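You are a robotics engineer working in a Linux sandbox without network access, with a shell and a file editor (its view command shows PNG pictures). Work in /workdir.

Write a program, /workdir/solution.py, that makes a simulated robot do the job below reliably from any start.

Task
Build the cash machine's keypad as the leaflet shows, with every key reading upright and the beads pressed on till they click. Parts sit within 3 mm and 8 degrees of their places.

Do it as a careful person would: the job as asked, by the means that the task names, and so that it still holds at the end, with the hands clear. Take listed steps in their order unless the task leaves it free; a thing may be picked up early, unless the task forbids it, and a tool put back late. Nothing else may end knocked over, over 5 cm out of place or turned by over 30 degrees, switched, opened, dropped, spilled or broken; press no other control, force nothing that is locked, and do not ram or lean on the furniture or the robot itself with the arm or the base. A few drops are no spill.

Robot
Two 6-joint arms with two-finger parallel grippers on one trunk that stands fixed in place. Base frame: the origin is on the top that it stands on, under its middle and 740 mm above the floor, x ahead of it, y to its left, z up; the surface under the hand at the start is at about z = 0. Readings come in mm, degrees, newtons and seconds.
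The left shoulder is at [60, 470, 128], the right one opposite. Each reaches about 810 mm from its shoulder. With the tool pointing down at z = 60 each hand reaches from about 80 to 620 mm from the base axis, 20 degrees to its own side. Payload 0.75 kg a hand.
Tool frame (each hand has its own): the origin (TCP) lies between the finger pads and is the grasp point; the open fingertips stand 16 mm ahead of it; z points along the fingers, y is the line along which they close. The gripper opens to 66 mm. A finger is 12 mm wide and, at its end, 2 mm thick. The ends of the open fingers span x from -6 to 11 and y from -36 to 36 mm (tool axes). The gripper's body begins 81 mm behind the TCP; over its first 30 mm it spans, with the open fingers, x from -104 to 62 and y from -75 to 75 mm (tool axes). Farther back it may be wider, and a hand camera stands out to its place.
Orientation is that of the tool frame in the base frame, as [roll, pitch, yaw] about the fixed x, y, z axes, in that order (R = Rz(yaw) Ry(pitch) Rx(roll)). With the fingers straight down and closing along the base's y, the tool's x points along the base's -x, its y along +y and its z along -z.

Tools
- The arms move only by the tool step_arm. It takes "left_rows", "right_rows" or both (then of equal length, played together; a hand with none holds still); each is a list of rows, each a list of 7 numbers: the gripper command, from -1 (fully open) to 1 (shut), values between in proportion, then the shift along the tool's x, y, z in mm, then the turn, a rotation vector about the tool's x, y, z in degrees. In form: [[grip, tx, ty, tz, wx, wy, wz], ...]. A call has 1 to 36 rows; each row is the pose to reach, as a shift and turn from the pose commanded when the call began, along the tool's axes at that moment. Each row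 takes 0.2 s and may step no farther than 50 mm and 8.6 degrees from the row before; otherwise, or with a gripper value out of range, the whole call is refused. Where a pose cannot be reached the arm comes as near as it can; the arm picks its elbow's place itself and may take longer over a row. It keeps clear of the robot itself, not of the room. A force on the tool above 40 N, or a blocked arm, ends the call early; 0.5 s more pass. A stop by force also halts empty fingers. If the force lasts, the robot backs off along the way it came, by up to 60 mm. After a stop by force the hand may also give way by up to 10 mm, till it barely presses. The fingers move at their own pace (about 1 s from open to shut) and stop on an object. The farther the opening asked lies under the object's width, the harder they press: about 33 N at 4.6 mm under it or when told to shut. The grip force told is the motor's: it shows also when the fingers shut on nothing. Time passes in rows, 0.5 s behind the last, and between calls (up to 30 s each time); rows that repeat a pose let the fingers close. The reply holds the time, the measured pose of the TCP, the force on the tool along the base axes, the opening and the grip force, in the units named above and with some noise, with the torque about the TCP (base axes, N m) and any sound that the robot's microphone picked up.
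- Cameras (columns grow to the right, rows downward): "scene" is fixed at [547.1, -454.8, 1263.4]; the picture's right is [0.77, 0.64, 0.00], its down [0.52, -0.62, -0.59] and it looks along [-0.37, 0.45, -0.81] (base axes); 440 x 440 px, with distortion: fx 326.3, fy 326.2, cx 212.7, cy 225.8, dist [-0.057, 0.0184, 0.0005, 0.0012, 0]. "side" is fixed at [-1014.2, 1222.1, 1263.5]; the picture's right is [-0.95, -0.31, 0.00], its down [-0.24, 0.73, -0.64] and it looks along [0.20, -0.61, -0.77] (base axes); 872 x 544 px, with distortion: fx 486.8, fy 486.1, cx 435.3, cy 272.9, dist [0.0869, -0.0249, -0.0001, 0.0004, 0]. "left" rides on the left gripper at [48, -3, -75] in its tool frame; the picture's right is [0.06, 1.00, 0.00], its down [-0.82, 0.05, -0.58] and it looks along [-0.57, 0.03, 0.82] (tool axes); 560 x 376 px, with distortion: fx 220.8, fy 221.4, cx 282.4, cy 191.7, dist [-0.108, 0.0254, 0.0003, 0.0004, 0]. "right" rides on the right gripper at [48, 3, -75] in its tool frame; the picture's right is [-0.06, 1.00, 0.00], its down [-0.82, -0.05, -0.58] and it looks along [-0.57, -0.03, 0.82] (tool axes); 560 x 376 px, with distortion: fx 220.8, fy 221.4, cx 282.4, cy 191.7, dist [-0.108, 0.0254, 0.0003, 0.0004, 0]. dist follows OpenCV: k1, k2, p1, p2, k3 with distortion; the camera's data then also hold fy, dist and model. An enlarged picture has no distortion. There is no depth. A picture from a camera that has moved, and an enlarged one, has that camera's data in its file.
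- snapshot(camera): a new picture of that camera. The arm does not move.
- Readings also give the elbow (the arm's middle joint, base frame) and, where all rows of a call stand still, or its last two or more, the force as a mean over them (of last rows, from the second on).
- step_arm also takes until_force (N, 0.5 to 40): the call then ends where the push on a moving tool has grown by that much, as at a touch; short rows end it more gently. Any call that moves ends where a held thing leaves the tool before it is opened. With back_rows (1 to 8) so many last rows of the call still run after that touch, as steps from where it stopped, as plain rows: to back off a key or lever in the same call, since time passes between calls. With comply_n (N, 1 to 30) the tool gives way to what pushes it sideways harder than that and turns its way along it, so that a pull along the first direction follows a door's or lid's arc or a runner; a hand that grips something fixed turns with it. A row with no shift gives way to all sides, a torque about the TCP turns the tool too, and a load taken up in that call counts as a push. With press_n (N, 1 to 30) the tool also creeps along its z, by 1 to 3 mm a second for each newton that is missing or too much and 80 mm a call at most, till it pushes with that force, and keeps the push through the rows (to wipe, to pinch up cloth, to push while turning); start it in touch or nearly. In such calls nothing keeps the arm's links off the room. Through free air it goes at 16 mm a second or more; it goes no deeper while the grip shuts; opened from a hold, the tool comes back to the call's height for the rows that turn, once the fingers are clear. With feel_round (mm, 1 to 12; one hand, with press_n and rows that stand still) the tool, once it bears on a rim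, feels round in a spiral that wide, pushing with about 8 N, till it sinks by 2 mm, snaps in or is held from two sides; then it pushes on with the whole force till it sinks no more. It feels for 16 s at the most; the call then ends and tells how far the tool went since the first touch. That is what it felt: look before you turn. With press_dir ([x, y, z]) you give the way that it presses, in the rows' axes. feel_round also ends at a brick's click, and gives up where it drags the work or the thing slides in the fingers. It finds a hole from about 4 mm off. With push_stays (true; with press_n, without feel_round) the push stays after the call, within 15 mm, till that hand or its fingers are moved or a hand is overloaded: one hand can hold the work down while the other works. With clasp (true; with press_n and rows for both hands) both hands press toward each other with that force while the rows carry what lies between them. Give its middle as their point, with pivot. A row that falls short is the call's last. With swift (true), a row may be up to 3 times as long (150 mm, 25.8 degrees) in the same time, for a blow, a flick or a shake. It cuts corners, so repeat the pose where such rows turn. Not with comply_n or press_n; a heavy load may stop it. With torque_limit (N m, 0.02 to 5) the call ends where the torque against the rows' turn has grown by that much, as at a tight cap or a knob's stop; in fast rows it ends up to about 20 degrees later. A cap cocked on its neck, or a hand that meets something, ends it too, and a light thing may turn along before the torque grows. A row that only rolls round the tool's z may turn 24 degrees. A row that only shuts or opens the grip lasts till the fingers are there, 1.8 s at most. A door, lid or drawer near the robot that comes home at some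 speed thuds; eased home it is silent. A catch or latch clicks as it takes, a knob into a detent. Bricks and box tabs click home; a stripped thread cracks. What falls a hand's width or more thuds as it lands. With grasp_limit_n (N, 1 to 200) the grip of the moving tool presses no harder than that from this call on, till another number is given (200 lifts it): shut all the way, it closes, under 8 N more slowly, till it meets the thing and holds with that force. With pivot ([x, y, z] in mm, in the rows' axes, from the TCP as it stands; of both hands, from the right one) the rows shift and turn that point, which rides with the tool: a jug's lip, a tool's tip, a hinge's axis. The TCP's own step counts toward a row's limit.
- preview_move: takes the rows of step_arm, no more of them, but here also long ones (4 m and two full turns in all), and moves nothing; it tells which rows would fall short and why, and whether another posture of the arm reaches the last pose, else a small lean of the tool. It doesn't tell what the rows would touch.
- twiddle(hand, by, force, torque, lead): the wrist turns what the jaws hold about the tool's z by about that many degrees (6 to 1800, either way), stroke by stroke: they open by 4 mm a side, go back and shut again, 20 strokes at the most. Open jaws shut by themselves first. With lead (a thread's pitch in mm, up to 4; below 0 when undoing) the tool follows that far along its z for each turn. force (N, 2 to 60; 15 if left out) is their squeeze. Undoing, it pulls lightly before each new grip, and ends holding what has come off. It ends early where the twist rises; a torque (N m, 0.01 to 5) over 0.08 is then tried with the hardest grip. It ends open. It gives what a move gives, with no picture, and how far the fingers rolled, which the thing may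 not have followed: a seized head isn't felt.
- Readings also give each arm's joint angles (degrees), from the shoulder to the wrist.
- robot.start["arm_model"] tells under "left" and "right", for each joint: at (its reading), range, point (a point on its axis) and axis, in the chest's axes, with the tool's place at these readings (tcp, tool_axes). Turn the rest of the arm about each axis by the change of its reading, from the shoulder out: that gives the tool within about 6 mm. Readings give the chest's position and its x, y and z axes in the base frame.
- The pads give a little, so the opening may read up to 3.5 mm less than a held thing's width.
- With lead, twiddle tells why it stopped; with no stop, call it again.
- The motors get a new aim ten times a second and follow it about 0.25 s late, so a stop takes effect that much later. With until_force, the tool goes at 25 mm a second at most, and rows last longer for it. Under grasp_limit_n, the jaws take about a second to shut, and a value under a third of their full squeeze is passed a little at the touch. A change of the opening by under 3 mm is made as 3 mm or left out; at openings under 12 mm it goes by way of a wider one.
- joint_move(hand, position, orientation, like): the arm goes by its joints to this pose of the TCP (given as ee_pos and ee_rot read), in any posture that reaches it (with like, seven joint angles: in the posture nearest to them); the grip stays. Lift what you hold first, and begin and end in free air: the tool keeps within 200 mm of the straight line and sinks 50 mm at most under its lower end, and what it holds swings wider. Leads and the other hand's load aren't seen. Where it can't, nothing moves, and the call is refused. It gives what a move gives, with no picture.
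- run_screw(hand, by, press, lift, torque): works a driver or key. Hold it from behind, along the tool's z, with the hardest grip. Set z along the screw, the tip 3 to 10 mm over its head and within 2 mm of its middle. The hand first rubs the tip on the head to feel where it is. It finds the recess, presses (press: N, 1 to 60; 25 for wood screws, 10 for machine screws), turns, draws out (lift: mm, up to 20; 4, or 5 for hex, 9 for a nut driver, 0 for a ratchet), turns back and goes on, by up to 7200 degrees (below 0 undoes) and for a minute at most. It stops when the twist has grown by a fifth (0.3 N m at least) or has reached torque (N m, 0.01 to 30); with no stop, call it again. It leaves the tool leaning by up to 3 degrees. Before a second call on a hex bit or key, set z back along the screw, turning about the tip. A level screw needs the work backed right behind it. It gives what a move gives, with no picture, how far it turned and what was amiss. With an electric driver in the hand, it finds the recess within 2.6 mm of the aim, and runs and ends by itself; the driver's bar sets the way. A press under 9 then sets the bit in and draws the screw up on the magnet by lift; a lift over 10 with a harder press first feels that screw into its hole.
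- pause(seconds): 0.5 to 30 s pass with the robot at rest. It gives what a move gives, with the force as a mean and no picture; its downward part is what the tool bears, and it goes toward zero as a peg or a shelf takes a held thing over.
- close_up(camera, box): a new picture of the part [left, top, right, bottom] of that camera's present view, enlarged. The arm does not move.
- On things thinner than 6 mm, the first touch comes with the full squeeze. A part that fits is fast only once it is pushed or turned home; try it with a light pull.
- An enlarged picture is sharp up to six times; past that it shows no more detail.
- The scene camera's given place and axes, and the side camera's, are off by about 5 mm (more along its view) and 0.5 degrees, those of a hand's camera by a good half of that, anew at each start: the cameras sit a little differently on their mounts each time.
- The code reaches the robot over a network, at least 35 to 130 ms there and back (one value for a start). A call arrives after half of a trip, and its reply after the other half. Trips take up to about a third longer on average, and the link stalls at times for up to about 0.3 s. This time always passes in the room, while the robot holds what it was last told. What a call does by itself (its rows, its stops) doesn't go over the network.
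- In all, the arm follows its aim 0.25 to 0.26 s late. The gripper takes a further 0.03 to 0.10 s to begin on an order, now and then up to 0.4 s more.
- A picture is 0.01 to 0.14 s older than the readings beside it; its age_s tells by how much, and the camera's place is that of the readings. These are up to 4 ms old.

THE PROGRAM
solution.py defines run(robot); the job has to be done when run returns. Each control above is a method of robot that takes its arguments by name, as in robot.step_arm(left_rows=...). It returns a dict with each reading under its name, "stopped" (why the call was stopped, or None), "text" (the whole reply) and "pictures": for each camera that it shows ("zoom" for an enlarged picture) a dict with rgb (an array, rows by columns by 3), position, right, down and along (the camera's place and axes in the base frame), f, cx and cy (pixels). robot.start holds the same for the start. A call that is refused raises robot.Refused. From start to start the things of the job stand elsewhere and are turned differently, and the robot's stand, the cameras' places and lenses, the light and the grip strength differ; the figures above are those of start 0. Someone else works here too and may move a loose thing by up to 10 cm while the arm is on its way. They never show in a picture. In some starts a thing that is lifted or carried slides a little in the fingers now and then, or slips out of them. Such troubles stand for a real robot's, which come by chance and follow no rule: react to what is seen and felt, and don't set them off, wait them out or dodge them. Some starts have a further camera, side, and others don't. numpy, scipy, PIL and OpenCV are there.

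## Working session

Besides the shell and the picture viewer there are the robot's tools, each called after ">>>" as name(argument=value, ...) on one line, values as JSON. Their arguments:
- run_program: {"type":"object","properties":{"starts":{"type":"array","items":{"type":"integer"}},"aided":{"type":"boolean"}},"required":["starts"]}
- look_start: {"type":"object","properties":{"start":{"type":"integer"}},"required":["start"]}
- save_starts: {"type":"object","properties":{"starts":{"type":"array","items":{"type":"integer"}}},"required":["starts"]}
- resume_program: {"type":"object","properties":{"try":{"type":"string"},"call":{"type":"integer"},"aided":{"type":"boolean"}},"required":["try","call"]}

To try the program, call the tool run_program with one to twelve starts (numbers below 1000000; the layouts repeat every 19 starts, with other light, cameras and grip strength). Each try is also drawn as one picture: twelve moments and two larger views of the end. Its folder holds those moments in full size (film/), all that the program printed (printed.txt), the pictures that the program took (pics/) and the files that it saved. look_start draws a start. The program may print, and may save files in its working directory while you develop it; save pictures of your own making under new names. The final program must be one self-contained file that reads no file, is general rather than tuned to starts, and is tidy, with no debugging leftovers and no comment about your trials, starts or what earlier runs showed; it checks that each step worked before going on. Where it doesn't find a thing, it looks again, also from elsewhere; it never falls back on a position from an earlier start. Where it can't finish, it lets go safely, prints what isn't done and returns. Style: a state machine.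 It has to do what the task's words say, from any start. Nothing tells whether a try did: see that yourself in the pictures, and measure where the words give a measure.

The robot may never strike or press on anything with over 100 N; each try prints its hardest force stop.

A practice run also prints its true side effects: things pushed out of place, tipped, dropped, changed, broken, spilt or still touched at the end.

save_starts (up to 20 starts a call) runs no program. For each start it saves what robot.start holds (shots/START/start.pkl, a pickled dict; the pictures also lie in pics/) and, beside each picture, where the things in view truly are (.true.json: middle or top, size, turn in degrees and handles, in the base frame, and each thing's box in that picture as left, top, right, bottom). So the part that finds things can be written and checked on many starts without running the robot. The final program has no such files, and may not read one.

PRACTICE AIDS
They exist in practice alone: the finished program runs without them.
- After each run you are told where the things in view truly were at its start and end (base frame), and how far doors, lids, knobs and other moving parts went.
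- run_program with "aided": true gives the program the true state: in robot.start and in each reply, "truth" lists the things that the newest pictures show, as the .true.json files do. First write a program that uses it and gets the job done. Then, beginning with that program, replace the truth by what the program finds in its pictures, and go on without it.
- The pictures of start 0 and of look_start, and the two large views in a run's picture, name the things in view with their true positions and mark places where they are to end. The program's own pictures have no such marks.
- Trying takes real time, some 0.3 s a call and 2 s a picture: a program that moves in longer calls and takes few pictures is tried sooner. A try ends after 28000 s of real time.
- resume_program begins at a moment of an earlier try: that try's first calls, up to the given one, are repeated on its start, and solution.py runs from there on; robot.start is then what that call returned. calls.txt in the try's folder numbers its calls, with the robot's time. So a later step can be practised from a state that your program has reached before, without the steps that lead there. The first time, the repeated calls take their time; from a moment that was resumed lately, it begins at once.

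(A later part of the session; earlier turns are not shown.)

```bash
cd /workdir; cat src/m_job.py
```

```text
# ---------------------------------------------------------------- carrying a part

class Hold:
    """A part between the fingers, and how it sits there."""

    SLIDES = [(0, 0, 0, 0, 0, 4), (0, 0, 0, 4, 0, 0), (0, 0, 0, -4, 0, 0), (0, 12, 0, 0, 0, 0), (0, -12, 0, 0, 0, 0),
              (0, 0, 0, 0, 0, 8), (0, 0, 0, 0, 0, -4)]

    def __init__(self, hands, part, stance, in_hand):
        self.hands, self.part, self.arm, self.origin = hands, part, stance.arm, stance
        self.exact = part.kind not in ("frame", "stick") and is_level(part.kind, stance.frame)
        squared = step_to(in_hand @ stance.grasp.tool @ pose(Z * TIP), pose(Z * TIP)) * (0, 1, 0, 1, 0, 1)
        self.in_hand = nudged(pose(Z * TIP), squared) @ pose(-Z * TIP) @ inverse(stance.grasp.tool)

    @property
    def frame(self):
        return self.arm.tool @ self.in_hand

    @property
    def width(self):
        return self.origin.grasp.width

    def tool_for(self, frame):
        return frame @ inverse(self.in_hand)

    def look(self):
        """Measures how the part sits in the fingers; returns the views, a whole and an enlarged one."""
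        kind, axes = self.part.kind, np.kron(np.eye(2), self.arm.tool[:3, :3])
        views = [self.hands.glance(self.arm, self.part.solids(self.frame)), self.arm.picture(self.frame[:3, 3], HALF[kind][0] + 22)]
        used = [view if kind == "frame" else view.masked(None) for view in views_of(kind, views)]
        fit = self._unmoved(used) if self.exact else None
        if fit is None or fit.support < 0.75:
            spreads = np.diag([1.0, 4, 1.0, 2.5, 0.8, 2.0])
            free = refit(used, kind, self.frame, axes @ spreads ** 2 @ axes.T, self.SLIDES @ axes.T)
            if free and (fit is None or free.support > fit.support + 0.15):
                fit, self.exact = free, False
        if fit is None:
            raise Trouble("the %s does not sit in the fingers as it should" % kind)
        self.in_hand = inverse(self.arm.tool) @ fit.pose
        log('   in hand', step_to(self.in_hand @ self.origin.grasp.tool, np.eye(4)))  #dbg
        return views

    def _unmoved(self, views):
        """Fit of a small part that sits as it was taken: its tilt and its distance from the camera, which one
        picture tells badly, are kept. None if it has moved."""
        sight = unit(self.frame[:3, 3] - views[-1].eye)
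        closing = self.arm.tool[:3, 1]
        prior = np.eye(6)
        prior[:3, :3] -= 0.97 * np.outer(closing, closing)
        prior[3:, 3:] -= 0.999 * np.outer(sight, sight)
        fit = refit(views, self.part.kind, self.frame, prior, ())
        return fit if fit and norm(step_to(fit.pose, self.frame)[3:]) < 1.2 else None

    def carry(self, frame):
        load = apply(self.in_hand, load_points(self.part.kind))
        self.hands.travel(self.arm, self.tool_for(frame), load, self.hands.bench.terrain(self.part))

    def clearances(self, frame):
        """How far the fingertips and the rest of the hand are over the bench when the part has a pose."""
        terrain, tool = self.hands.bench.terrain(self.part), self.tool_for(frame)
        return [terrain.clearance(apply(tool, points), spread) for points, spread in zip(hand_points(self.width), (0, 3))]

    def set_down(self, stance):
        """Brings the part to rest as a stance has it; or tilted, if it has so turned in the fingers that the hand would not fit."""
        frame = stance.frame
        if self.clearances(frame)[1] < 2:
            frame, points = stance.tool @ self.in_hand, np.concatenate(SOLIDS[self.part.kind])
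            frame = shifted(frame, Z * (apply(stance.frame, points)[:, 2].min() - apply(frame, points)[:, 2].min()))
        self.carry(shifted(frame, 20 * Z))
        with contextlib.suppress(Trouble):
            self.look()
        self.arm.settle(self.tool_for(shifted(frame, 0.5 * Z)), 4.0, 1.0, 3)

    def lift(self):
        """Raises the part straight up and makes sure that it came along."""
        self.arm.slide(shifted(self.arm.tool, 22 * Z), 8)
        self.look()

    def lower(self):
        """Lowers the part onto whatever is under it."""
        gap = self.hands.bench.terrain(self.part).clearance(apply(self.frame, load_points(self.part.kind)), 0)
        self.arm.slide(shifted(self.arm.tool, -max(gap, 0) * Z), 6)


def views_of(kind, views):
    """Of a whole picture and an enlarged one, those that serve to fit a kind of part."""
    return views if kind in ("frame", "stick") else views[1:]


# ---------------------------------------------------------------- the job

ENTRY = {"switch": RECESS_DEPTH, "stick": RECESS_DEPTH, "frame": PEG_HEIGHT, "bead": PEG_HEIGHT - FRAME_THICKNESS,
         "key": FRAME_THICKNESS, "confirm": FRAME_THICKNESS, "cancel": FRAME_THICKNESS}
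ASIDE = [(0, 0), (0, 0), (0, 0), (0.9, 0), (-0.9, 0), (0, 0.9), (0, -0.9), (1, 1), (-1, -1), (1, -1), (-1, 1),
         (1.7, 0), (-1.7, 0), (0, 1.7), (0, -1.7), (0, 0)]


class State(enum.Enum):
    SURVEY, CHOOSE, PICK, STAGE, SEAT, PRESS, CHECK, DIAGNOSE, REVIEW, RECOVER, END = range(11)


class Job:
    """The state machine. Each state's method does one step, checks it, and names the next state."""

    def __init__(self, robot):
        self.bench = Bench()
        self.hands = Hands(robot, self.bench)
        self.scout = Scout(self.hands, self.bench)
        self.attempts = collections.Counter()
        self.failed = []
        self.losses = 0
        self.clicked = set()
        self.step = self.part = self.move = self.stance = self.hold = None

    def run(self, state=State.SURVEY):
        mishaps = (Trouble, self.hands.link.robot.Refused, ValueError, IndexError, cv2.error)
        while state is not State.END:
            checkpoint(self, state)  #dbg
            try:
                state = getattr(self, state.name.lower())()
            except mishaps as trouble:
                print("Trouble at %s: %s" % (self.step or "the start", trouble))
                log('TROUBLE', trouble if isinstance(trouble, Trouble) else __import__('traceback').format_exc())  #dbg
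                state = State.RECOVER if self.allowed("recovery", 30) else State.END
        for action in ([self.hold.lower, self.let_go] if self.hold else []) + [self.hands.rest]:
            with contextlib.suppress(*mishaps):
                action()
        print("Not done: " + ", ".join(self.undone()) if self.undone() else "The keypad is built.")
        log('UNDONE', self.undone())  #dbg

    @property
    def arm(self):
        return self.move.pick.arm

    def allowed(self, what, limit):
        self.attempts[what] += 1
        return self.attempts[what] <= limit

    def unseated(self):
        seated = {part.name for part in self.bench.parts if part.seated}
        return [name for name in ORDER if name not in seated]

    def undone(self):
        silent = [name for name in ORDER if kind_of(name) == "bead" and name not in self.clicked | set(self.unseated())]
        return self.unseated() + [name + " (no click was heard)" for name in silent]

    def survey(self):
        """Charts the bench and finds the parts that are not known."""
        if not self.allowed(("survey", self.step), 5):
            return State.END
        self.stance = None
        if not self.scout.survey():
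            return State.SURVEY
        self.scout.inspect_leads()
        if self.losses or self.attempts["survey", self.step] > 2:
            self.scout.inspect_keypad()
        return State.CHOOSE

    def choose(self):
        """Plans the next move of the first part in the leaflet that is not seated."""
        self.stance = None
        if not self.unseated():
            return State.REVIEW
        self.step = self.unseated()[0]
        if self.scout.missing() and self.allowed(("search", self.losses), 1):
            return State.SURVEY
        self.bench.fallen = None
        if not self.allowed(self.step, 20):
            return State.END
        kind, seat = kind_of(self.step), self.bench.base @ seat_of(self.step)
        loose = [part for part in self.bench.parts if part.kind == kind and not part.seated]
        parts = [part for part in loose if part.name == self.step or kind == "bead"]
        if not parts:
            parts, seat = [part for part in loose if part.name is None], None
        strays = [part for part in self.bench.parts if not part.seated and self.bench.on_keypad(part.place)]
        if strays:
            parts, seat = (strays[:1], seat) if strays[0] in parts else (strays[:1], None)
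        for caution in (1.0, 0.7, 0.45, 0.2, 0.0):
            plan = functools.partial(Planner, self.hands.arms, self.bench, failed=self.failed, caution=caution)
            moves = [(move, part) for part in parts if (move := plan(part).move(seat))] or self.clearing_moves(plan, parts, seat)
            if moves:
                self.move, self.part = min(moves, key=lambda option: option[0].cost)
                log(' move', self.step, self.arm.side, 'final' if self.move.final else self.move.put.frame[:3, 3], 'cost', self.move.cost, 'lean', self.move.pick.grasp.lean, angle(self.move.pick.tool[:3, 2], -Z), 'gaps', self.move.pick.gap, self.move.put.gap, 'caution', caution)  #dbg
                return State.PICK
        log('NO MOVE', self.step, [part.place for part in parts])  #dbg
        for part in parts:
            self.bench.parts.remove(part)
        return State.SURVEY

    def clearing_moves(self, plan, parts, seat):
        """A move that takes a neighbour away, where the neighbours are what keeps the hand from a part."""
        for part in parts:
            near = sorted((other for other in self.bench.parts if not other.seated and other.kind != "frame"
                           and 0 < norm(other.place - part.place) < 100), key=lambda other: norm(other.place - part.place))
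            needed = next((count for count in range(1, len(near) + 1) if plan(part, gone=near[:count]).move(seat)), 0)
            for other in reversed(near[:needed]):
                if move := plan(other, avoid=part.place).move(None):
                    return [(move, other)]
        return []

    def lose(self, part, fell=False):
        self.losses += 1
        self.scout.relocate(part, fell)
        return State.CHOOSE

    def pick(self):
        """Looks at the part once more, takes it and lifts it."""
        arm, part = self.arm, self.part
        stance = self.stance = self.move.pick
        arm.set_opening(stance.opening)
        self.hands.travel(arm, stance.tool @ pose(-Z * STANDOFF))
        views = [self.hands.glance(arm), arm.picture(part.place, HALF[part.kind][0] + 22)]
        frame = fit_lying(views_of(part.kind, views), part.kind, stance.frame, self.bench.levels(part.place))
        if frame is None:
            return self.lose(part)
        if part.kind in PEN_INSET and frame[2, 2] > 0.8:
            score, name, upright = read_face(views[1], frame, part.kind)
            log('   read', name, score)  #dbg
            if score > 0.75 and (name != part.name or norm(step_to(upright, frame)) > 1):
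                self.bench.parts.remove(part)
                self.scout.add(Part(part.kind, upright, name))
                return State.CHOOSE
        change = step_to(frame, stance.frame)
        part.pose = stance.frame = frame
        if (norm(change[3:]) > 5 or norm(change[:3]) > 8) and self.allowed(("replan", part), 2):
            return State.CHOOSE
        self.attempts["replan", part] = 0
        self.close_in(stance)
        in_hand = inverse(arm.tool) @ frame
        arm.set_opening(0)
        log('   shut', arm.opening, stance.grasp.width)  #dbg
        if not -4 < arm.opening - stance.grasp.width < 2:
            arm.set_opening(stance.opening)
            raise Trouble("the fingers did not close on the %s" % part.kind)
        self.hold = Hold(self.hands, part, stance, in_hand)
        if part.kind == "frame":
            self.bench.suspect(part.solids()[0])
        self.hold.lift()
        self.stance = self.move.put
        return State.SEAT if self.move.final else State.STAGE

    def close_in(self, stance):
        """Brings the open fingers round a part; where they meet something, once more and less wide."""
        arm = stance.arm
        for narrow in (False, True):
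            arm.settle(stance.tool @ pose(-Z * 16), 1.5, 3, 2, 10)
            if narrow:
                stance.gap = 2.3
                arm.set_opening(stance.opening)
            arm.settle(stance.tool, 1.0, 1.0, 7)
            miss = step_to(arm.tool @ pose(Z * TIP), stance.tool @ pose(Z * TIP))
            log('   at grasp', miss)  #dbg
            if norm(miss[3:5]) < 3.5 and miss[5] < 3.5:
                return
        raise Trouble("something is in the fingers' way")

    def let_go(self, stance=None):
        """Opens the fingers as far as a stance has room for, and draws them back."""
        hold, self.hold = self.hold, None
        hold.part.pose = hold.frame
        hold.arm.set_opening((stance or hold.origin).opening)
        self.hands.withdraw()

    def stage(self):
        """Leaves the part on a free spot of the mat, from where another grasp or the other hand can go on."""
        part, frame = self.part, self.move.put.frame
        self.hold.set_down(self.move.put)
        log('   staged', step_to(self.hold.frame, frame))  #dbg
        if self.hold.frame[2, 3] > frame[2, 3] + 7:
            self.bench.suspect(apply(frame, CORNERS * (HALF[part.kind] + 15)))
            raise Trouble("the spot for the %s is not free" % part.kind)
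        self.let_go(self.move.put)
        if frame[2, 2] > 0.8:
            frame = flat(0, 0, MAT_TOP + HALF[part.kind][2], yaw_of(part.pose))
        part.pose = pose((*part.place[:2], frame[2, 3]), frame[:3, :3])
        if part.kind == "key" and part.name is None:
            self.scout.relocate(part)
        return State.CHOOSE

    def find_seat(self, views, name, screens):
        """A seat's pose as the views show it, from the edges of the frame or the base that the screens do not hide."""
        if name == "frame":
            return self.bench.base @ seat_of(name)
        fit = self.bench.fit_plate(views, screens, (0.1, 0.1, 0.4, 1.5, 1.5, 0.5), (2.5, 1.5, 0.8, 0.5))
        plate = fit.pose if fit else self.bench.top_plate()[0]
        if name in RECESSES:
            return plate @ seat_of(name)
        if views[0].registered and fit and fit.support > 0.85 and norm((plate - self.bench.base)[:2, 3]) < 2.5:
            self.bench.part("frame").pose = flat(*plate[:2, 3], BASE_TOP + HALF["frame"][2], yaw_of(plate))
        return (self.bench.base if kind_of(name) == "bead" else plate @ inverse(seat_of("frame"))) @ seat_of(name)

    def line_up(self, offset):
        """Brings the held part to an offset from its seat; returns the seat's pose."""
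        hold = self.hold
        for _ in range(3):
            views = hold.look()
            seat = self.find_seat(views, self.step, self.part.solids(hold.frame))
            goal = hold.tool_for(shifted(seat, offset))
            miss = step_to(goal, self.arm.tool)
            log('   miss', miss)  #dbg
            if self.arm.room(goal) < -1:
                raise Trouble("the arm cannot hold the %s level over its seat" % self.part.kind)
            ok = self.arm.settle(goal, 0.45 if self.part.kind in ("switch", "stick", "frame") else 0.6, 2.5, 6)
            log('   settled', ok, step_to(goal, self.arm.tool))  #dbg
            if norm(miss[:3]) < 1.5 and norm(miss[3:5]) < 3:
                break
        return seat

    def seat(self):
        """Lowers the part into its seat; where it stays on the rim, it is lifted and tried a little aside."""
        arm, hold, kind = self.arm, self.hold, self.part.kind
        hover, push = Z * (ENTRY[kind] + 4), Z * (2.5 if kind in ("switch", "stick", "bead") else -0.3)
        seat = self.bench.base @ seat_of(self.step)
        if hold.clearances(seat)[0] < 0.2:
            raise Trouble("the fingers sit too low on the %s" % kind)
        hold.carry(shifted(seat, hover + 5 * Z))
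        self.hands.link.clicked, stops = False, []
        for aside in ASIDE:
            seat = self.line_up(hover + (*aside, 0))
            arm.slide(hold.tool_for(shifted(seat, (*aside, 0) - push)), 4, True)
            log('   down', step_to(seat, hold.frame), arm.force)  #dbg
            stops.append(hold.frame[2, 3] - seat[2, 3])
            if stops[-1] < (np.clip(max(stops) - 2.1, 1.0, 2.5) if kind in RECESSES else 0.45 * ENTRY[kind]):
                break
            arm.slide(hold.tool_for(shifted(seat, hover)), 4)
        else:
            raise Trouble("the %s does not go into its seat" % kind)
        if kind == "bead":
            return State.PRESS
        self.let_go(self.move.put)
        return State.CHECK

    def press(self):
        """Pushes a bead home while it is held, or with the fingertips if it has been left without a click."""
        arm, held = self.arm, self.hold is not None
        if not held:
            axes = self.move.put.tool[:3, :3]
            lowest = np.array([np.clip(-40 * axes[2, 0], -4.5, 4.5), 0, TIP])
            tool = pose(apply(self.bench.base @ seat_of(self.step), Z * (HALF["bead"][2] + 2)) - axes @ lowest, axes)
            self.hands.travel(arm, shifted(tool, 25 * Z))
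            arm.set_opening(2 * BORE)
            self.hands.glance(arm)
            arm.settle(shifted(tool, 4 * Z), 0.7, 2.5)
            arm.slide(tool, 4, True)
        arm.push(26 if held else 32)
        if held:
            self.let_go(self.move.put)
        else:
            self.hands.withdraw()
            arm.set_opening(self.move.put.opening)
        return State.CHECK

    def measure(self, part, name):
        """Whether a part lies in a seat, and its pose (None if it is not seen there). It is looked at from where
        the hand is and, if that leaves doubt, from two more sides."""
        arm, kind, seat = self.hands.busy, part.kind, self.bench.base @ seat_of(name)
        radius, lenient, seen = HALF[kind][0] + 22, self.attempts["misfit", name] > 1, []
        for look in range(3):
            if look:
                toward = turn(Z * 120) @ unit((seen[-1].eye - seat[:3, 3]) * (1, 1, 0)) + 1.7 * Z
                views = self.hands.look_at(seat[:3, 3], radius, toward)
            else:
                views = [self.hands.glance(arm), arm.picture(seat[:3, 3], radius)]
            correction = seat @ inverse(self.find_seat(views, name, part.solids(seat)))
            for view in views_of(kind, views):
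                view.camera = correction @ view.camera
                seen.append(view)
            fit = refit(seen, kind, seat, (4, 4, 3, 2, 2, 2.5), sunk=0.0 if kind in ("frame", "bead") else ENTRY[kind] + 5)
            if fit:
                error = step_to(fit.pose, seat)
                log('CHECK', name, look, error)  #dbg
                height = 1.3 if kind in RECESSES and not lenient else 2.6
                if norm(error[:3]) < (7 if lenient or kind == "bead" else 4.5) and norm(error[3:5]) < 2.4 and error[5] < height:
                    return True, fit.pose
        return False, fit and fit.pose

    def check(self):
        """Makes sure that the part which was just left lies in its seat."""
        part, seat = self.part, self.bench.base @ seat_of(self.step)
        sits, frame = self.measure(part, self.step)
        if part.kind == "bead" and self.hands.link.clicked:
            self.clicked.add(self.step)
        elif not sits:
            self.attempts["misfit", self.step] += 1
            if frame is None:
                return self.lose(part, True)
            part.pose = frame
            return State.CHOOSE
        elif part.kind == "bead":
            part.pose = seat
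            return State.DIAGNOSE
        return self.accept(flat(*frame[:2, 3], seat[2, 3], yaw_of(frame)) if part.kind == "frame" else seat)

    def accept(self, frame):
        self.part.pose, self.part.name, self.part.seated = frame, self.step, True
        return State.CHOOSE

    def diagnose(self):
        """A bead that gave no click is pressed again, unless its narrow end is down: then it has to be turned over."""
        part = self.part
        evidence = self.scout.look_for_top(part.pose, unit((part.place - self.bench.base[:3, 3]) * (1, 1, 0)) + 0.35 * Z)
        log('   narrow end', evidence)  #dbg
        if evidence > -0.04 and self.allowed(("press", self.move.put), 2):
            return State.PRESS
        if evidence < 0.04 and self.allowed(("turn", self.step), 2):
            part.pose = part.pose @ OVER
            return State.CHOOSE
        return self.accept(part.pose)

    def review(self):
        """Looks at every key once more; one that has been disturbed is seated anew."""
        if not self.allowed("review", 3):
            return State.END
        for name in reversed(KEY_SEATS):
            part = self.bench.part(name)
            if norm((self.hands.busy.tool[:3, 3] - part.place)[:2]) > 45:
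                self.hands.look_at(part.place, 35)
            sits, frame = self.measure(part, name)
            if not sits:
                part.seated = False
                if frame is None:
                    return self.lose(part, True)
                part.pose = frame
                return State.CHOOSE
        return State.END

    def recover(self):
        """Frees the hand after a step went wrong: a part that is still held goes back, one that fell is looked for."""
        hold, stance, self.stance = self.hold, self.stance, None
        if hold:
            hold.arm.set_opening(0)
            log('   recover', hold.arm.opening, hold.frame[:3, 3])  #dbg
            if hold.arm.opening < 8:
                hold.part.pose, self.hold = hold.frame, None
                self.hands.withdraw()
                return self.lose(hold.part, True)
            if self.allowed(hold, 1):
                hold.lift()
                hold.set_down(hold.origin)
            elif self.allowed(hold, 3):
                hold.lower()
            self.let_go()
        elif self.hands.busy:
            self.hands.withdraw()
        self.failed += [stance] if stance else []
        if stance and not self.allowed(("trouble", self.part), 2):
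            return self.lose(self.part)
        return State.SURVEY if self.bench.base is None else State.CHOOSE


def run(robot):
    Job(robot).run()
```

```bash
cd /workdir; cat src/l_scout.py src/g_search.py
```

```text
# ---------------------------------------------------------------- learning what lies where

KIT = {"key": 9, "cancel": 1, "confirm": 1, "switch": 1, "stick": 1, "bead": 3, "frame": 1}
CONVINCING = 0.42


class Scout:
    """Keeps the bench's list of parts true to what the cameras show."""

    def __init__(self, hands, bench):
        self.hands, self.bench = hands, bench
        self.rounds = 0

    def missing(self):
        return [kind for kind, count in KIT.items() if sum(part.kind == kind for part in self.bench.parts) < count]

    def survey(self):
        """Charts the bench anew; returns whether the mat and the base are known."""
        views = self.hands.survey((0, 45, -45)[self.rounds % 3])
        self.rounds += 1
        self.bench.map_plates([view for view in views if view.registered] or views)
        if self.bench.base is None:
            return False
        self.bench.map_loose_things(views)
        return True

    def inspect_leads(self):
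        """Looks closely at each unexplained patch until no part is missing."""
        visited = []
        while set(self.missing()) - {"frame"}:
            leads = [spot for spot, _ in self.bench.leads() if all(norm(spot - other) > 22 for other in visited)]
            if not leads:
                return
            busy = self.hands.busy
            here = busy.tool[:2, 3] if busy else np.zeros(2)
            spot = min(leads, key=lambda spot: norm(spot - here) + 300 * bool(busy and busy.sign * spot[1] < -20))
            visited.append(spot)
            self.identify(np.r_[spot, self.bench.ground(spot) + 10], True)

    def inspect_keypad(self):
        """Looks all over the base for parts that have fallen on it."""
        for x, y in ((35, -60), (-35, -60), (-35, 0), (35, 0), (35, 60), (-35, 60)):
            if set(self.missing()) - {"frame"}:
                self.identify(apply(self.bench.base, (x, y, 12)))

    def relocate(self, part, fell=False):
        """Forgets a part and looks for it where it was last. On the keypad its colour is no help, so its edges are traced."""
        self.bench.parts = [other for other in self.bench.parts if other is not part]
        middle = np.concatenate(part.solids()).mean(0)
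        point = np.r_[middle[:2], self.bench.levels(middle)[0] + 10]
        self.bench.fallen = point if fell else None
        if part.kind != "frame":
            self.identify(point)
        if part.kind == "frame" or part.kind != "bead" and self.bench.on_keypad(point, 70 * fell):
            for spin in (0, 60, 30):
                if part.kind in self.missing():
                    self._trace(part, point, spin)

    def _trace(self, lost, point, spin):
        views, wide = [], lost.kind == "frame"
        for bearing in range(spin, 360, 120):
            with contextlib.suppress(Trouble):
                toward = unit(turn(Z * bearing) @ X + (3 if wide else 1.2) * Z)
                views.append(self.hands.look_at(point, 70, toward, 120 * wide)[0 if wide else 1])
        if len(views) > 1:
            fit = fit_fallen(lost.kind, views, self.bench.terrain(caution=0), lost.pose)
            log('   traced', fit.support, fit.seen, fit.pose[:3, 3])  #dbg
            show(views[-1], lost.kind, fit.pose)  #dbg
            if fit.support > (0.52 if lost.kind == "stick" else 0.62) and fit.seen > 0.5:
                self.add(self._part_at(lost.kind, fit.pose, views, views))

    def add(self, part):
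        """Enters a part that was seen, in place of what was known of it; returns False for a seated one."""
        for other in self.bench.parts:
            if other.seated and (other.kind == part.kind and norm(other.place - part.place) < 8 or other.name == part.name):
                return False
        self.bench.parts = [other for other in self.bench.parts if other.seated or not (
            part.name and other.name == part.name or other.kind == part.kind and norm(other.place - part.place) < 14)]
        self.bench.parts.append(part)
        self.bench.explain(part)
        log('  found', part.kind, part.name, part.place, 'yaw', yaw_of(part.pose), 'tilt', angle(part.pose[:3, 2], Z))  #dbg
        return True

    def identify(self, point, charted=False):
        """Looks at a spot from up to three sides and enters the part that lies there; returns whether there is one."""
        log(' identify', point)  #dbg
        wides, closes, toward, levels = [], [], None, self.bench.levels(point)
        for _ in range(3):
            try:
                wide, close = self.hands.look_at(point, 45, toward)
            except Trouble:
                return False
            wides.append(wide)
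            closes.append(close)
            keys = keys_in(close, point, 38)
            for key in keys:
                key.pose = at_rest([close], key.kind, key.pose, levels)
            if any([self.add(key) and norm((key.place - point)[:2]) < HALF[key.kind][0] + 8 for key in keys]):
                return True
            show(close)  #dbg
            if charted and all(norm(spot - point[:2]) > 18 for spot, _ in self.bench.leads()):
                return False
            if len(closes) > 1 and (part := self._by_shape(wides, closes, point, levels)):
                self.add(part)
                return True
            toward = unit(turn(Z * 120 * len(closes)) @ unit((closes[0].eye - point) * (1, 1, 0)) + 1.2 * Z)
        return False

    def _by_shape(self, wides, closes, point, levels):
        options = []
        for kind, pair in itertools.product(set(self.missing()) - {"frame"}, itertools.combinations(range(len(closes)), 2)):
            views = [(wides if kind == "stick" else closes)[index] for index in pair]
            merit, fit = fit_shape(kind, views, point, 45 if kind == "stick" else 20, levels)
            if merit > CONVINCING and all(norm(fit.pose[:3, 3] - part.place) > 15 for part in self.bench.parts):
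                options.append((merit, kind, fit.pose, views))
        log('   shapes', [(kind, round(merit, 2)) for merit, kind, _, _ in options])  #dbg
        if not options:
            return None
        _, kind, frame, views = max(options, key=lambda option: option[0])
        if kind == "stick":
            views = views + self._look_across(frame)
            frame = fit_stick(views, frame).pose
        show(views[-1], kind, frame)  #dbg
        return self._part_at(kind, frame, views, closes)

    def _part_at(self, kind, frame, views, closes):
        """The part whose outline has been fitted to some views, the right way up."""
        part = Part(kind, at_rest(views, kind, frame, self.bench.levels(frame[:3, 3])), None if kind in ("key", "bead") else kind)
        if kind in PEN_INSET:
            self._find_face(part, closes)
        if kind == "bead" and abs(part.pose[2, 2]) < 0.7:
            self._find_top(part, closes)
        return part

    def _look_across(self, frame):
        """Views of the whole stick from both its sides, which tell its ends apart."""
        views, across = [], unit(np.cross(frame[:3, 0], Z))
        for side in (1, -1):
            with contextlib.suppress(Trouble):
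                views.append(self.hands.look_at(apply(frame, TONGUE_MIDDLE), 60, unit(side * across + 1.3 * Z))[1])
        return views

    def _find_top(self, part, views):
        """Turns the pose of a bead that lies on its side so that the narrow face is at its top end."""
        evidence = narrow_end(views, part.pose)
        for side in (1, -1):
            if abs(evidence) < 0.1:
                evidence += self.look_for_top(part.pose, side * np.cross(part.pose[:3, 2], Z) + 2 * Z)
        log('   narrow end', evidence)  #dbg
        if evidence < 0:
            part.pose = part.pose @ OVER

    def look_for_top(self, frame, toward):
        """What one more look, from a direction, tells of a bead's narrow end."""
        with contextlib.suppress(Trouble):
            views = self.hands.look_at(frame[:3, 3], 26, unit(toward))[1:]
            if fit := refit(views, "bead", frame, (5, 5, 5, 3, 3, 2)):
                return narrow_end(views, fit.pose)
        return 0.0

    def _find_face(self, part, views):
        """Turns the pose of a key whose face was not read so that its face is at the right end."""
        ends = [part.pose, part.pose @ OVER]

        def facing(view, end):
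            return float(unit(view.eye - part.place) @ end[:3, 2])

        for end in ends:
            if abs(end[2, 2]) < 0.7 and max(facing(view, end) for view in views) < 0.55:
                with contextlib.suppress(Trouble):
                    views = views + [self.hands.look_at(part.place, 35, unit(end[:3, 2] + 0.9 * Z))[1]]
            for view in views:
                if facing(view, end) > 0.35 and (fit := refit([view], part.kind, end, (3, 3, 4, 2, 2, 2))):
                    score, name, frame = read_face(view, fit.pose, part.kind)
                    log('   face', name, score, facing(view, end))  #dbg
                    if score > 0.62:
                        part.pose, part.name = pose(part.place, frame[:3, :3]), name
                        return
        part.pose = min(ends, key=lambda end: max(facing(view, end) for view in views))

# ---------------------------------------------------------------- searching for card that has fallen on card

SLOPES = 8
FACES = [np.eye(3)] * 4 + [turn(way * 90) for way in (X, -X, Y, -Y)] + [turn(X * 180)]


@functools.cache
def creases(kind):
    """Points on the edges of a part, taken as boxes; with each, its edge's direction and the normals of the faces there."""
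    boxes = [(0 * Z, HALF[kind], True)] + [(TONGUE_MIDDLE, TONGUE_HALF, True)] * (kind == "stick")
    if kind == "frame":
        boxes += [(seat, np.r_[HALF[kind_of(name)][:2] + PLAY, 3], False) for name, seat in KEY_SEATS.items()]
    rows = []
    for (middle, half, solid), axis, a, b in itertools.product(boxes, range(3), (-1, 1), (-1, 1)):
        along, first, second = np.roll(np.eye(3), -axis, 0) * [[1], [a], [b]]
        count = round(half[axis] / (9 if kind == "frame" else 4.5))
        if solid or (first + second)[2] > 0:
            rows += [(middle + half * (share * along + first + second), along, *((first, second) if solid else (Z, Z)))
                     for share in (2 * np.arange(count) + 1) / max(count, 1) - 1]
    return np.moveaxis(np.array(rows), 1, 0)


def edge_distances(view, scale):
    """For each slope, how many millimetres each pixel is from an edge of that slope."""
    sigma = max(0.8, 0.5 * scale)
    layers = blur(view.grey[..., None] + 2 * (view.log - view.grey[..., None]), sigma)
    right, down = (cv2.Sobel(layers, -1, *order) * sigma for order in ((1, 0), (0, 1)))
    weak = max(130, 4000 * np.percentile(np.hypot(right, down).max(-1)[~view.hidden], 30))
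    edges = cv2.Canny((1000 * right).astype(np.int16), (1000 * down).astype(np.int16), weak, 2 * weak, L2gradient=True) > 0
    edges &= morph(~view.colours.mat, cv2.MORPH_DILATE, 2) & ~view.hidden
    normal = np.arctan2(blur(2 * (right * down).sum(-1), sigma), blur((right ** 2 - down ** 2).sum(-1), sigma)) / 2
    return np.array([cv2.distanceTransform((~edges | (np.abs(np.cos(normal - np.pi * k / SLOPES)) > 0.3)).astype(np.uint8),
                                           cv2.DIST_L2, 3) for k in range(SLOPES)]) / scale


def edge_gains(view, distances, scale, tolerance):
    """What an edge of a part wins on each pixel: much by a lone edge of its slope, nothing in a pattern, a loss on the mat."""
    near = np.exp(-0.5 * (distances / tolerance) ** 2)
    gains = near - np.array([blur(layer, 3 * tolerance * scale) for layer in near])
    gains[:, morph(view.colours.mat, cv2.MORPH_ERODE, tolerance * scale)] = -0.5
    gains[:, view.hidden] = 0
    return np.pad(gains, ((0, 0), (1, 1), (1, 1)))


def edge_scores(kind, views, gains, axes, places):
    """The mean gain of a part's visible edges, for many poses."""
    points, along, first, second = creases(kind)
    placed, ways = points @ axes.swapaxes(1, 2) + places[:, None], along @ axes.swapaxes(1, 2)
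    total, weight = 0, 0
    for view, gain in zip(views, gains):
        sight = (view.eye - places)[:, None] @ axes - points
        visible = ((sight * first).sum(-1) > 0) | ((sight * second).sum(-1) > 0)
        uv = view.project(placed)
        run = view.project(placed + ways) - uv
        slope = np.round(np.arctan2(run[..., 1], run[..., 0]) * SLOPES / np.pi).astype(int) % SLOPES
        column, row = np.moveaxis(np.clip(uv + 1.5, 0, np.array(view.shape[::-1]) + 1).astype(int), -1, 0)
        total, weight = total + (gain[slope, row, column] * visible).sum(1), weight + visible.sum(1)
    return total / weight


def fallen_poses(kind, views, terrain, around, reach):
    """Poses on the terrain, within reach of a given one, in which a part's edges match the views; the best first.
    Random poses are tried, then others ever closer round the best of them."""
    random, count = np.random.default_rng(0), 60000
    faces = np.array(FACES[:1] if kind == "frame" else FACES[:6] + FACES[8:] if kind == "stick" else FACES)
    spins = yaw_of(around) + np.where(random.random(count) < 0.6, random.normal(0, 15, count), random.uniform(0, 360, count))
    tilts = random.normal(0, 8 if kind == "frame" else 17, (count, 3)) * (1, 1, 0) * (random.random((count, 1)) < 0.7)
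    axes = (Rotation.from_rotvec(tilts, degrees=True) * Rotation.from_rotvec(spins[:, None] * Z, degrees=True)).as_matrix()
    axes = axes @ faces[random.integers(len(faces), size=count)]
    places = around[:3, 3] + random.normal(0, reach / 2, (count, 3)) * (1, 1, 0)
    scales = [view.scale(around[:3, 3]) for view in views]
    distances = [edge_distances(view, scale) for view, scale in zip(views, scales)]
    size = norm(creases(kind)[0].std(0))
    for tolerance in (4.0, 3.5, 3.0, 2.5, 2.0, 1.6, 1.3, 1.0):
        gains = [edge_gains(*arguments, tolerance) for arguments in zip(views, distances, scales)]
        scores = []
        for first in range(0, len(axes), 4000):
            some = np.s_[first:first + 4000]
            gap = terrain.clearance(creases(kind)[0] @ axes[some].swapaxes(1, 2) + places[some, None], 0)
            places[some, 2] -= gap if len(axes) == count else gap - gap.clip(-FRAME_THICKNESS, PEG_HEIGHT)
            scores += list(edge_scores(kind, views, gains, axes[some], places[some]))
        order = np.argsort(scores)[::-1]
        cells = np.round(np.c_[places, size * axes[:, :, 0], size * axes[:, :, 2]][order] / (3 * tolerance))
        best = order[np.sort(np.unique(cells, axis=0, return_index=True)[1])[:int(150 * tolerance)]]
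        found = [(scores[index], pose(places[index], axes[index])) for index in best]
        steps = random.normal(0, 0.7 * tolerance, (len(best), 24, 6)) * random.random((len(best), 24, 1)) * 1.5
        steps[:, 0] = 0
        axes = Rotation.from_rotvec(steps[..., :3].reshape(-1, 3) / size).as_matrix() @ axes[best].repeat(24, 0)
        places = places[best].repeat(24, 0) + steps[..., 3:].reshape(-1, 3)
    return found


def fit_frame(views, frame):
    """Of the frame's poses that have the square holes much where a given one has some, the fit with the most support."""
    rivals = [frame @ flat(*(KEY_SEATS[name][:2]), 0, yaw) @ pose(-KEY_SEATS["5"])
              for name in "123456789" for yaw in range(0, 360, 90)]
    fits = [fit_edges(views, rival, frame_edges, (3, 3, 3, 3, 3, 3), (3, 1.5, 1.0)) for rival in rivals]
    return max(fits, key=lambda fit: fit.support * min(fit.seen, 0.4))


def fit_fallen(kind, views, terrain, around):
    """The best fit of a part that has fallen from a pose."""
    guesses = []
    for _, frame in fallen_poses(kind, views, terrain, around, 60):
        if len(guesses) < 25 and all(norm(step_to(frame, other) * (0.3, 0.3, 0.3, 1, 1, 1)) > 5 for other in guesses):
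            guesses.append(frame)
    fits = [fit_edges(views, frame, part_edges(kind), (4, 4, 4, 3, 3, 3), (3, 2, 1.2, 0.8, 0.5)) for frame in guesses]
    fits.sort(key=lambda fit: -fit.support * min(fit.seen, 0.4))
    log('   fallen', kind, [round(float(fit.support), 2) for fit in fits[:6]])  #dbg
    if kind in ("stick", "frame"):
        fits = [(fit_stick if kind == "stick" else fit_frame)(views, fit.pose) for fit in fits[:3]]
    return max(fits, key=lambda fit: fit.support)
```

>>> save_starts(starts=[220,221,222,223,224,225,226,227,228,229,230,231,232,233,234,235,236,237,238,239])

```text
shots/220: start.pkl, pics/000_scene.true.json, pics/000_right.true.json, pics/000_left.true.json, pics/000_side.true.json
shots/221: start.pkl, pics/000_scene.true.json, pics/000_right.true.json, pics/000_left.true.json, pics/000_side.true.json
shots/222: start.pkl, pics/000_scene.true.json, pics/000_right.true.json, pics/000_left.true.json, pics/000_side.true.json
shots/223: start.pkl, pics/000_scene.true.json, pics/000_right.true.json, pics/000_left.true.json, pics/000_side.true.json
shots/224: start.pkl, pics/000_scene.true.json, pics/000_right.true.json, pics/000_left.true.json, pics/000_side.true.json
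start 225: the simulator could not run this start; take another
shots/226: start.pkl, pics/000_scene.true.json, pics/000_right.true.json, pics/000_left.true.json, pics/000_side.true.json
shots/227: start.pkl, pics/000_scene.true.json, pics/000_right.true.json, pics/000_left.true.json, pics/000_side.true.json
shots/228: start.pkl, pics/000_scene.true.json, pics/000_right.true.json, pics/000_left.true.json, pics/000_side.true.json
start 229: the simulator could not run this start; take another
shots/230: start.pkl, pics/000_scene.true.json, pics/000_right.true.json, pics/000_left.true.json, pics/000_side.true.json
shots/231: start.pkl, pics/000_scene.true.json, pics/000_right.true.json, pics/000_left.true.json, pics/000_side.true.json
shots/232: start.pkl, pics/000_scene.true.json, pics/000_right.true.json, pics/000_left.true.json, pics/000_side.true.json
shots/233: start.pkl, pics/000_scene.true.json, pics/000_right.true.json, pics/000_left.true.json, pics/000_side.true.json
shots/234: start.pkl, pics/000_scene.true.json, pics/000_right.true.json, pics/000_left.true.json, pics/000_side.true.json
shots/235: start.pkl, pics/000_scene.true.json, pics/000_right.true.json, pics/000_left.true.json, pics/000_side.true.json
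start 236: the simulator could not run this start; take another
start 237: the simulator could not run this start; take another
shots/238: start.pkl, pics/000_scene.true.json, pics/000_right.true.json, pics/000_left.true.json, pics/000_side.true.json
start 239: the simulator could not run this start; take another
```

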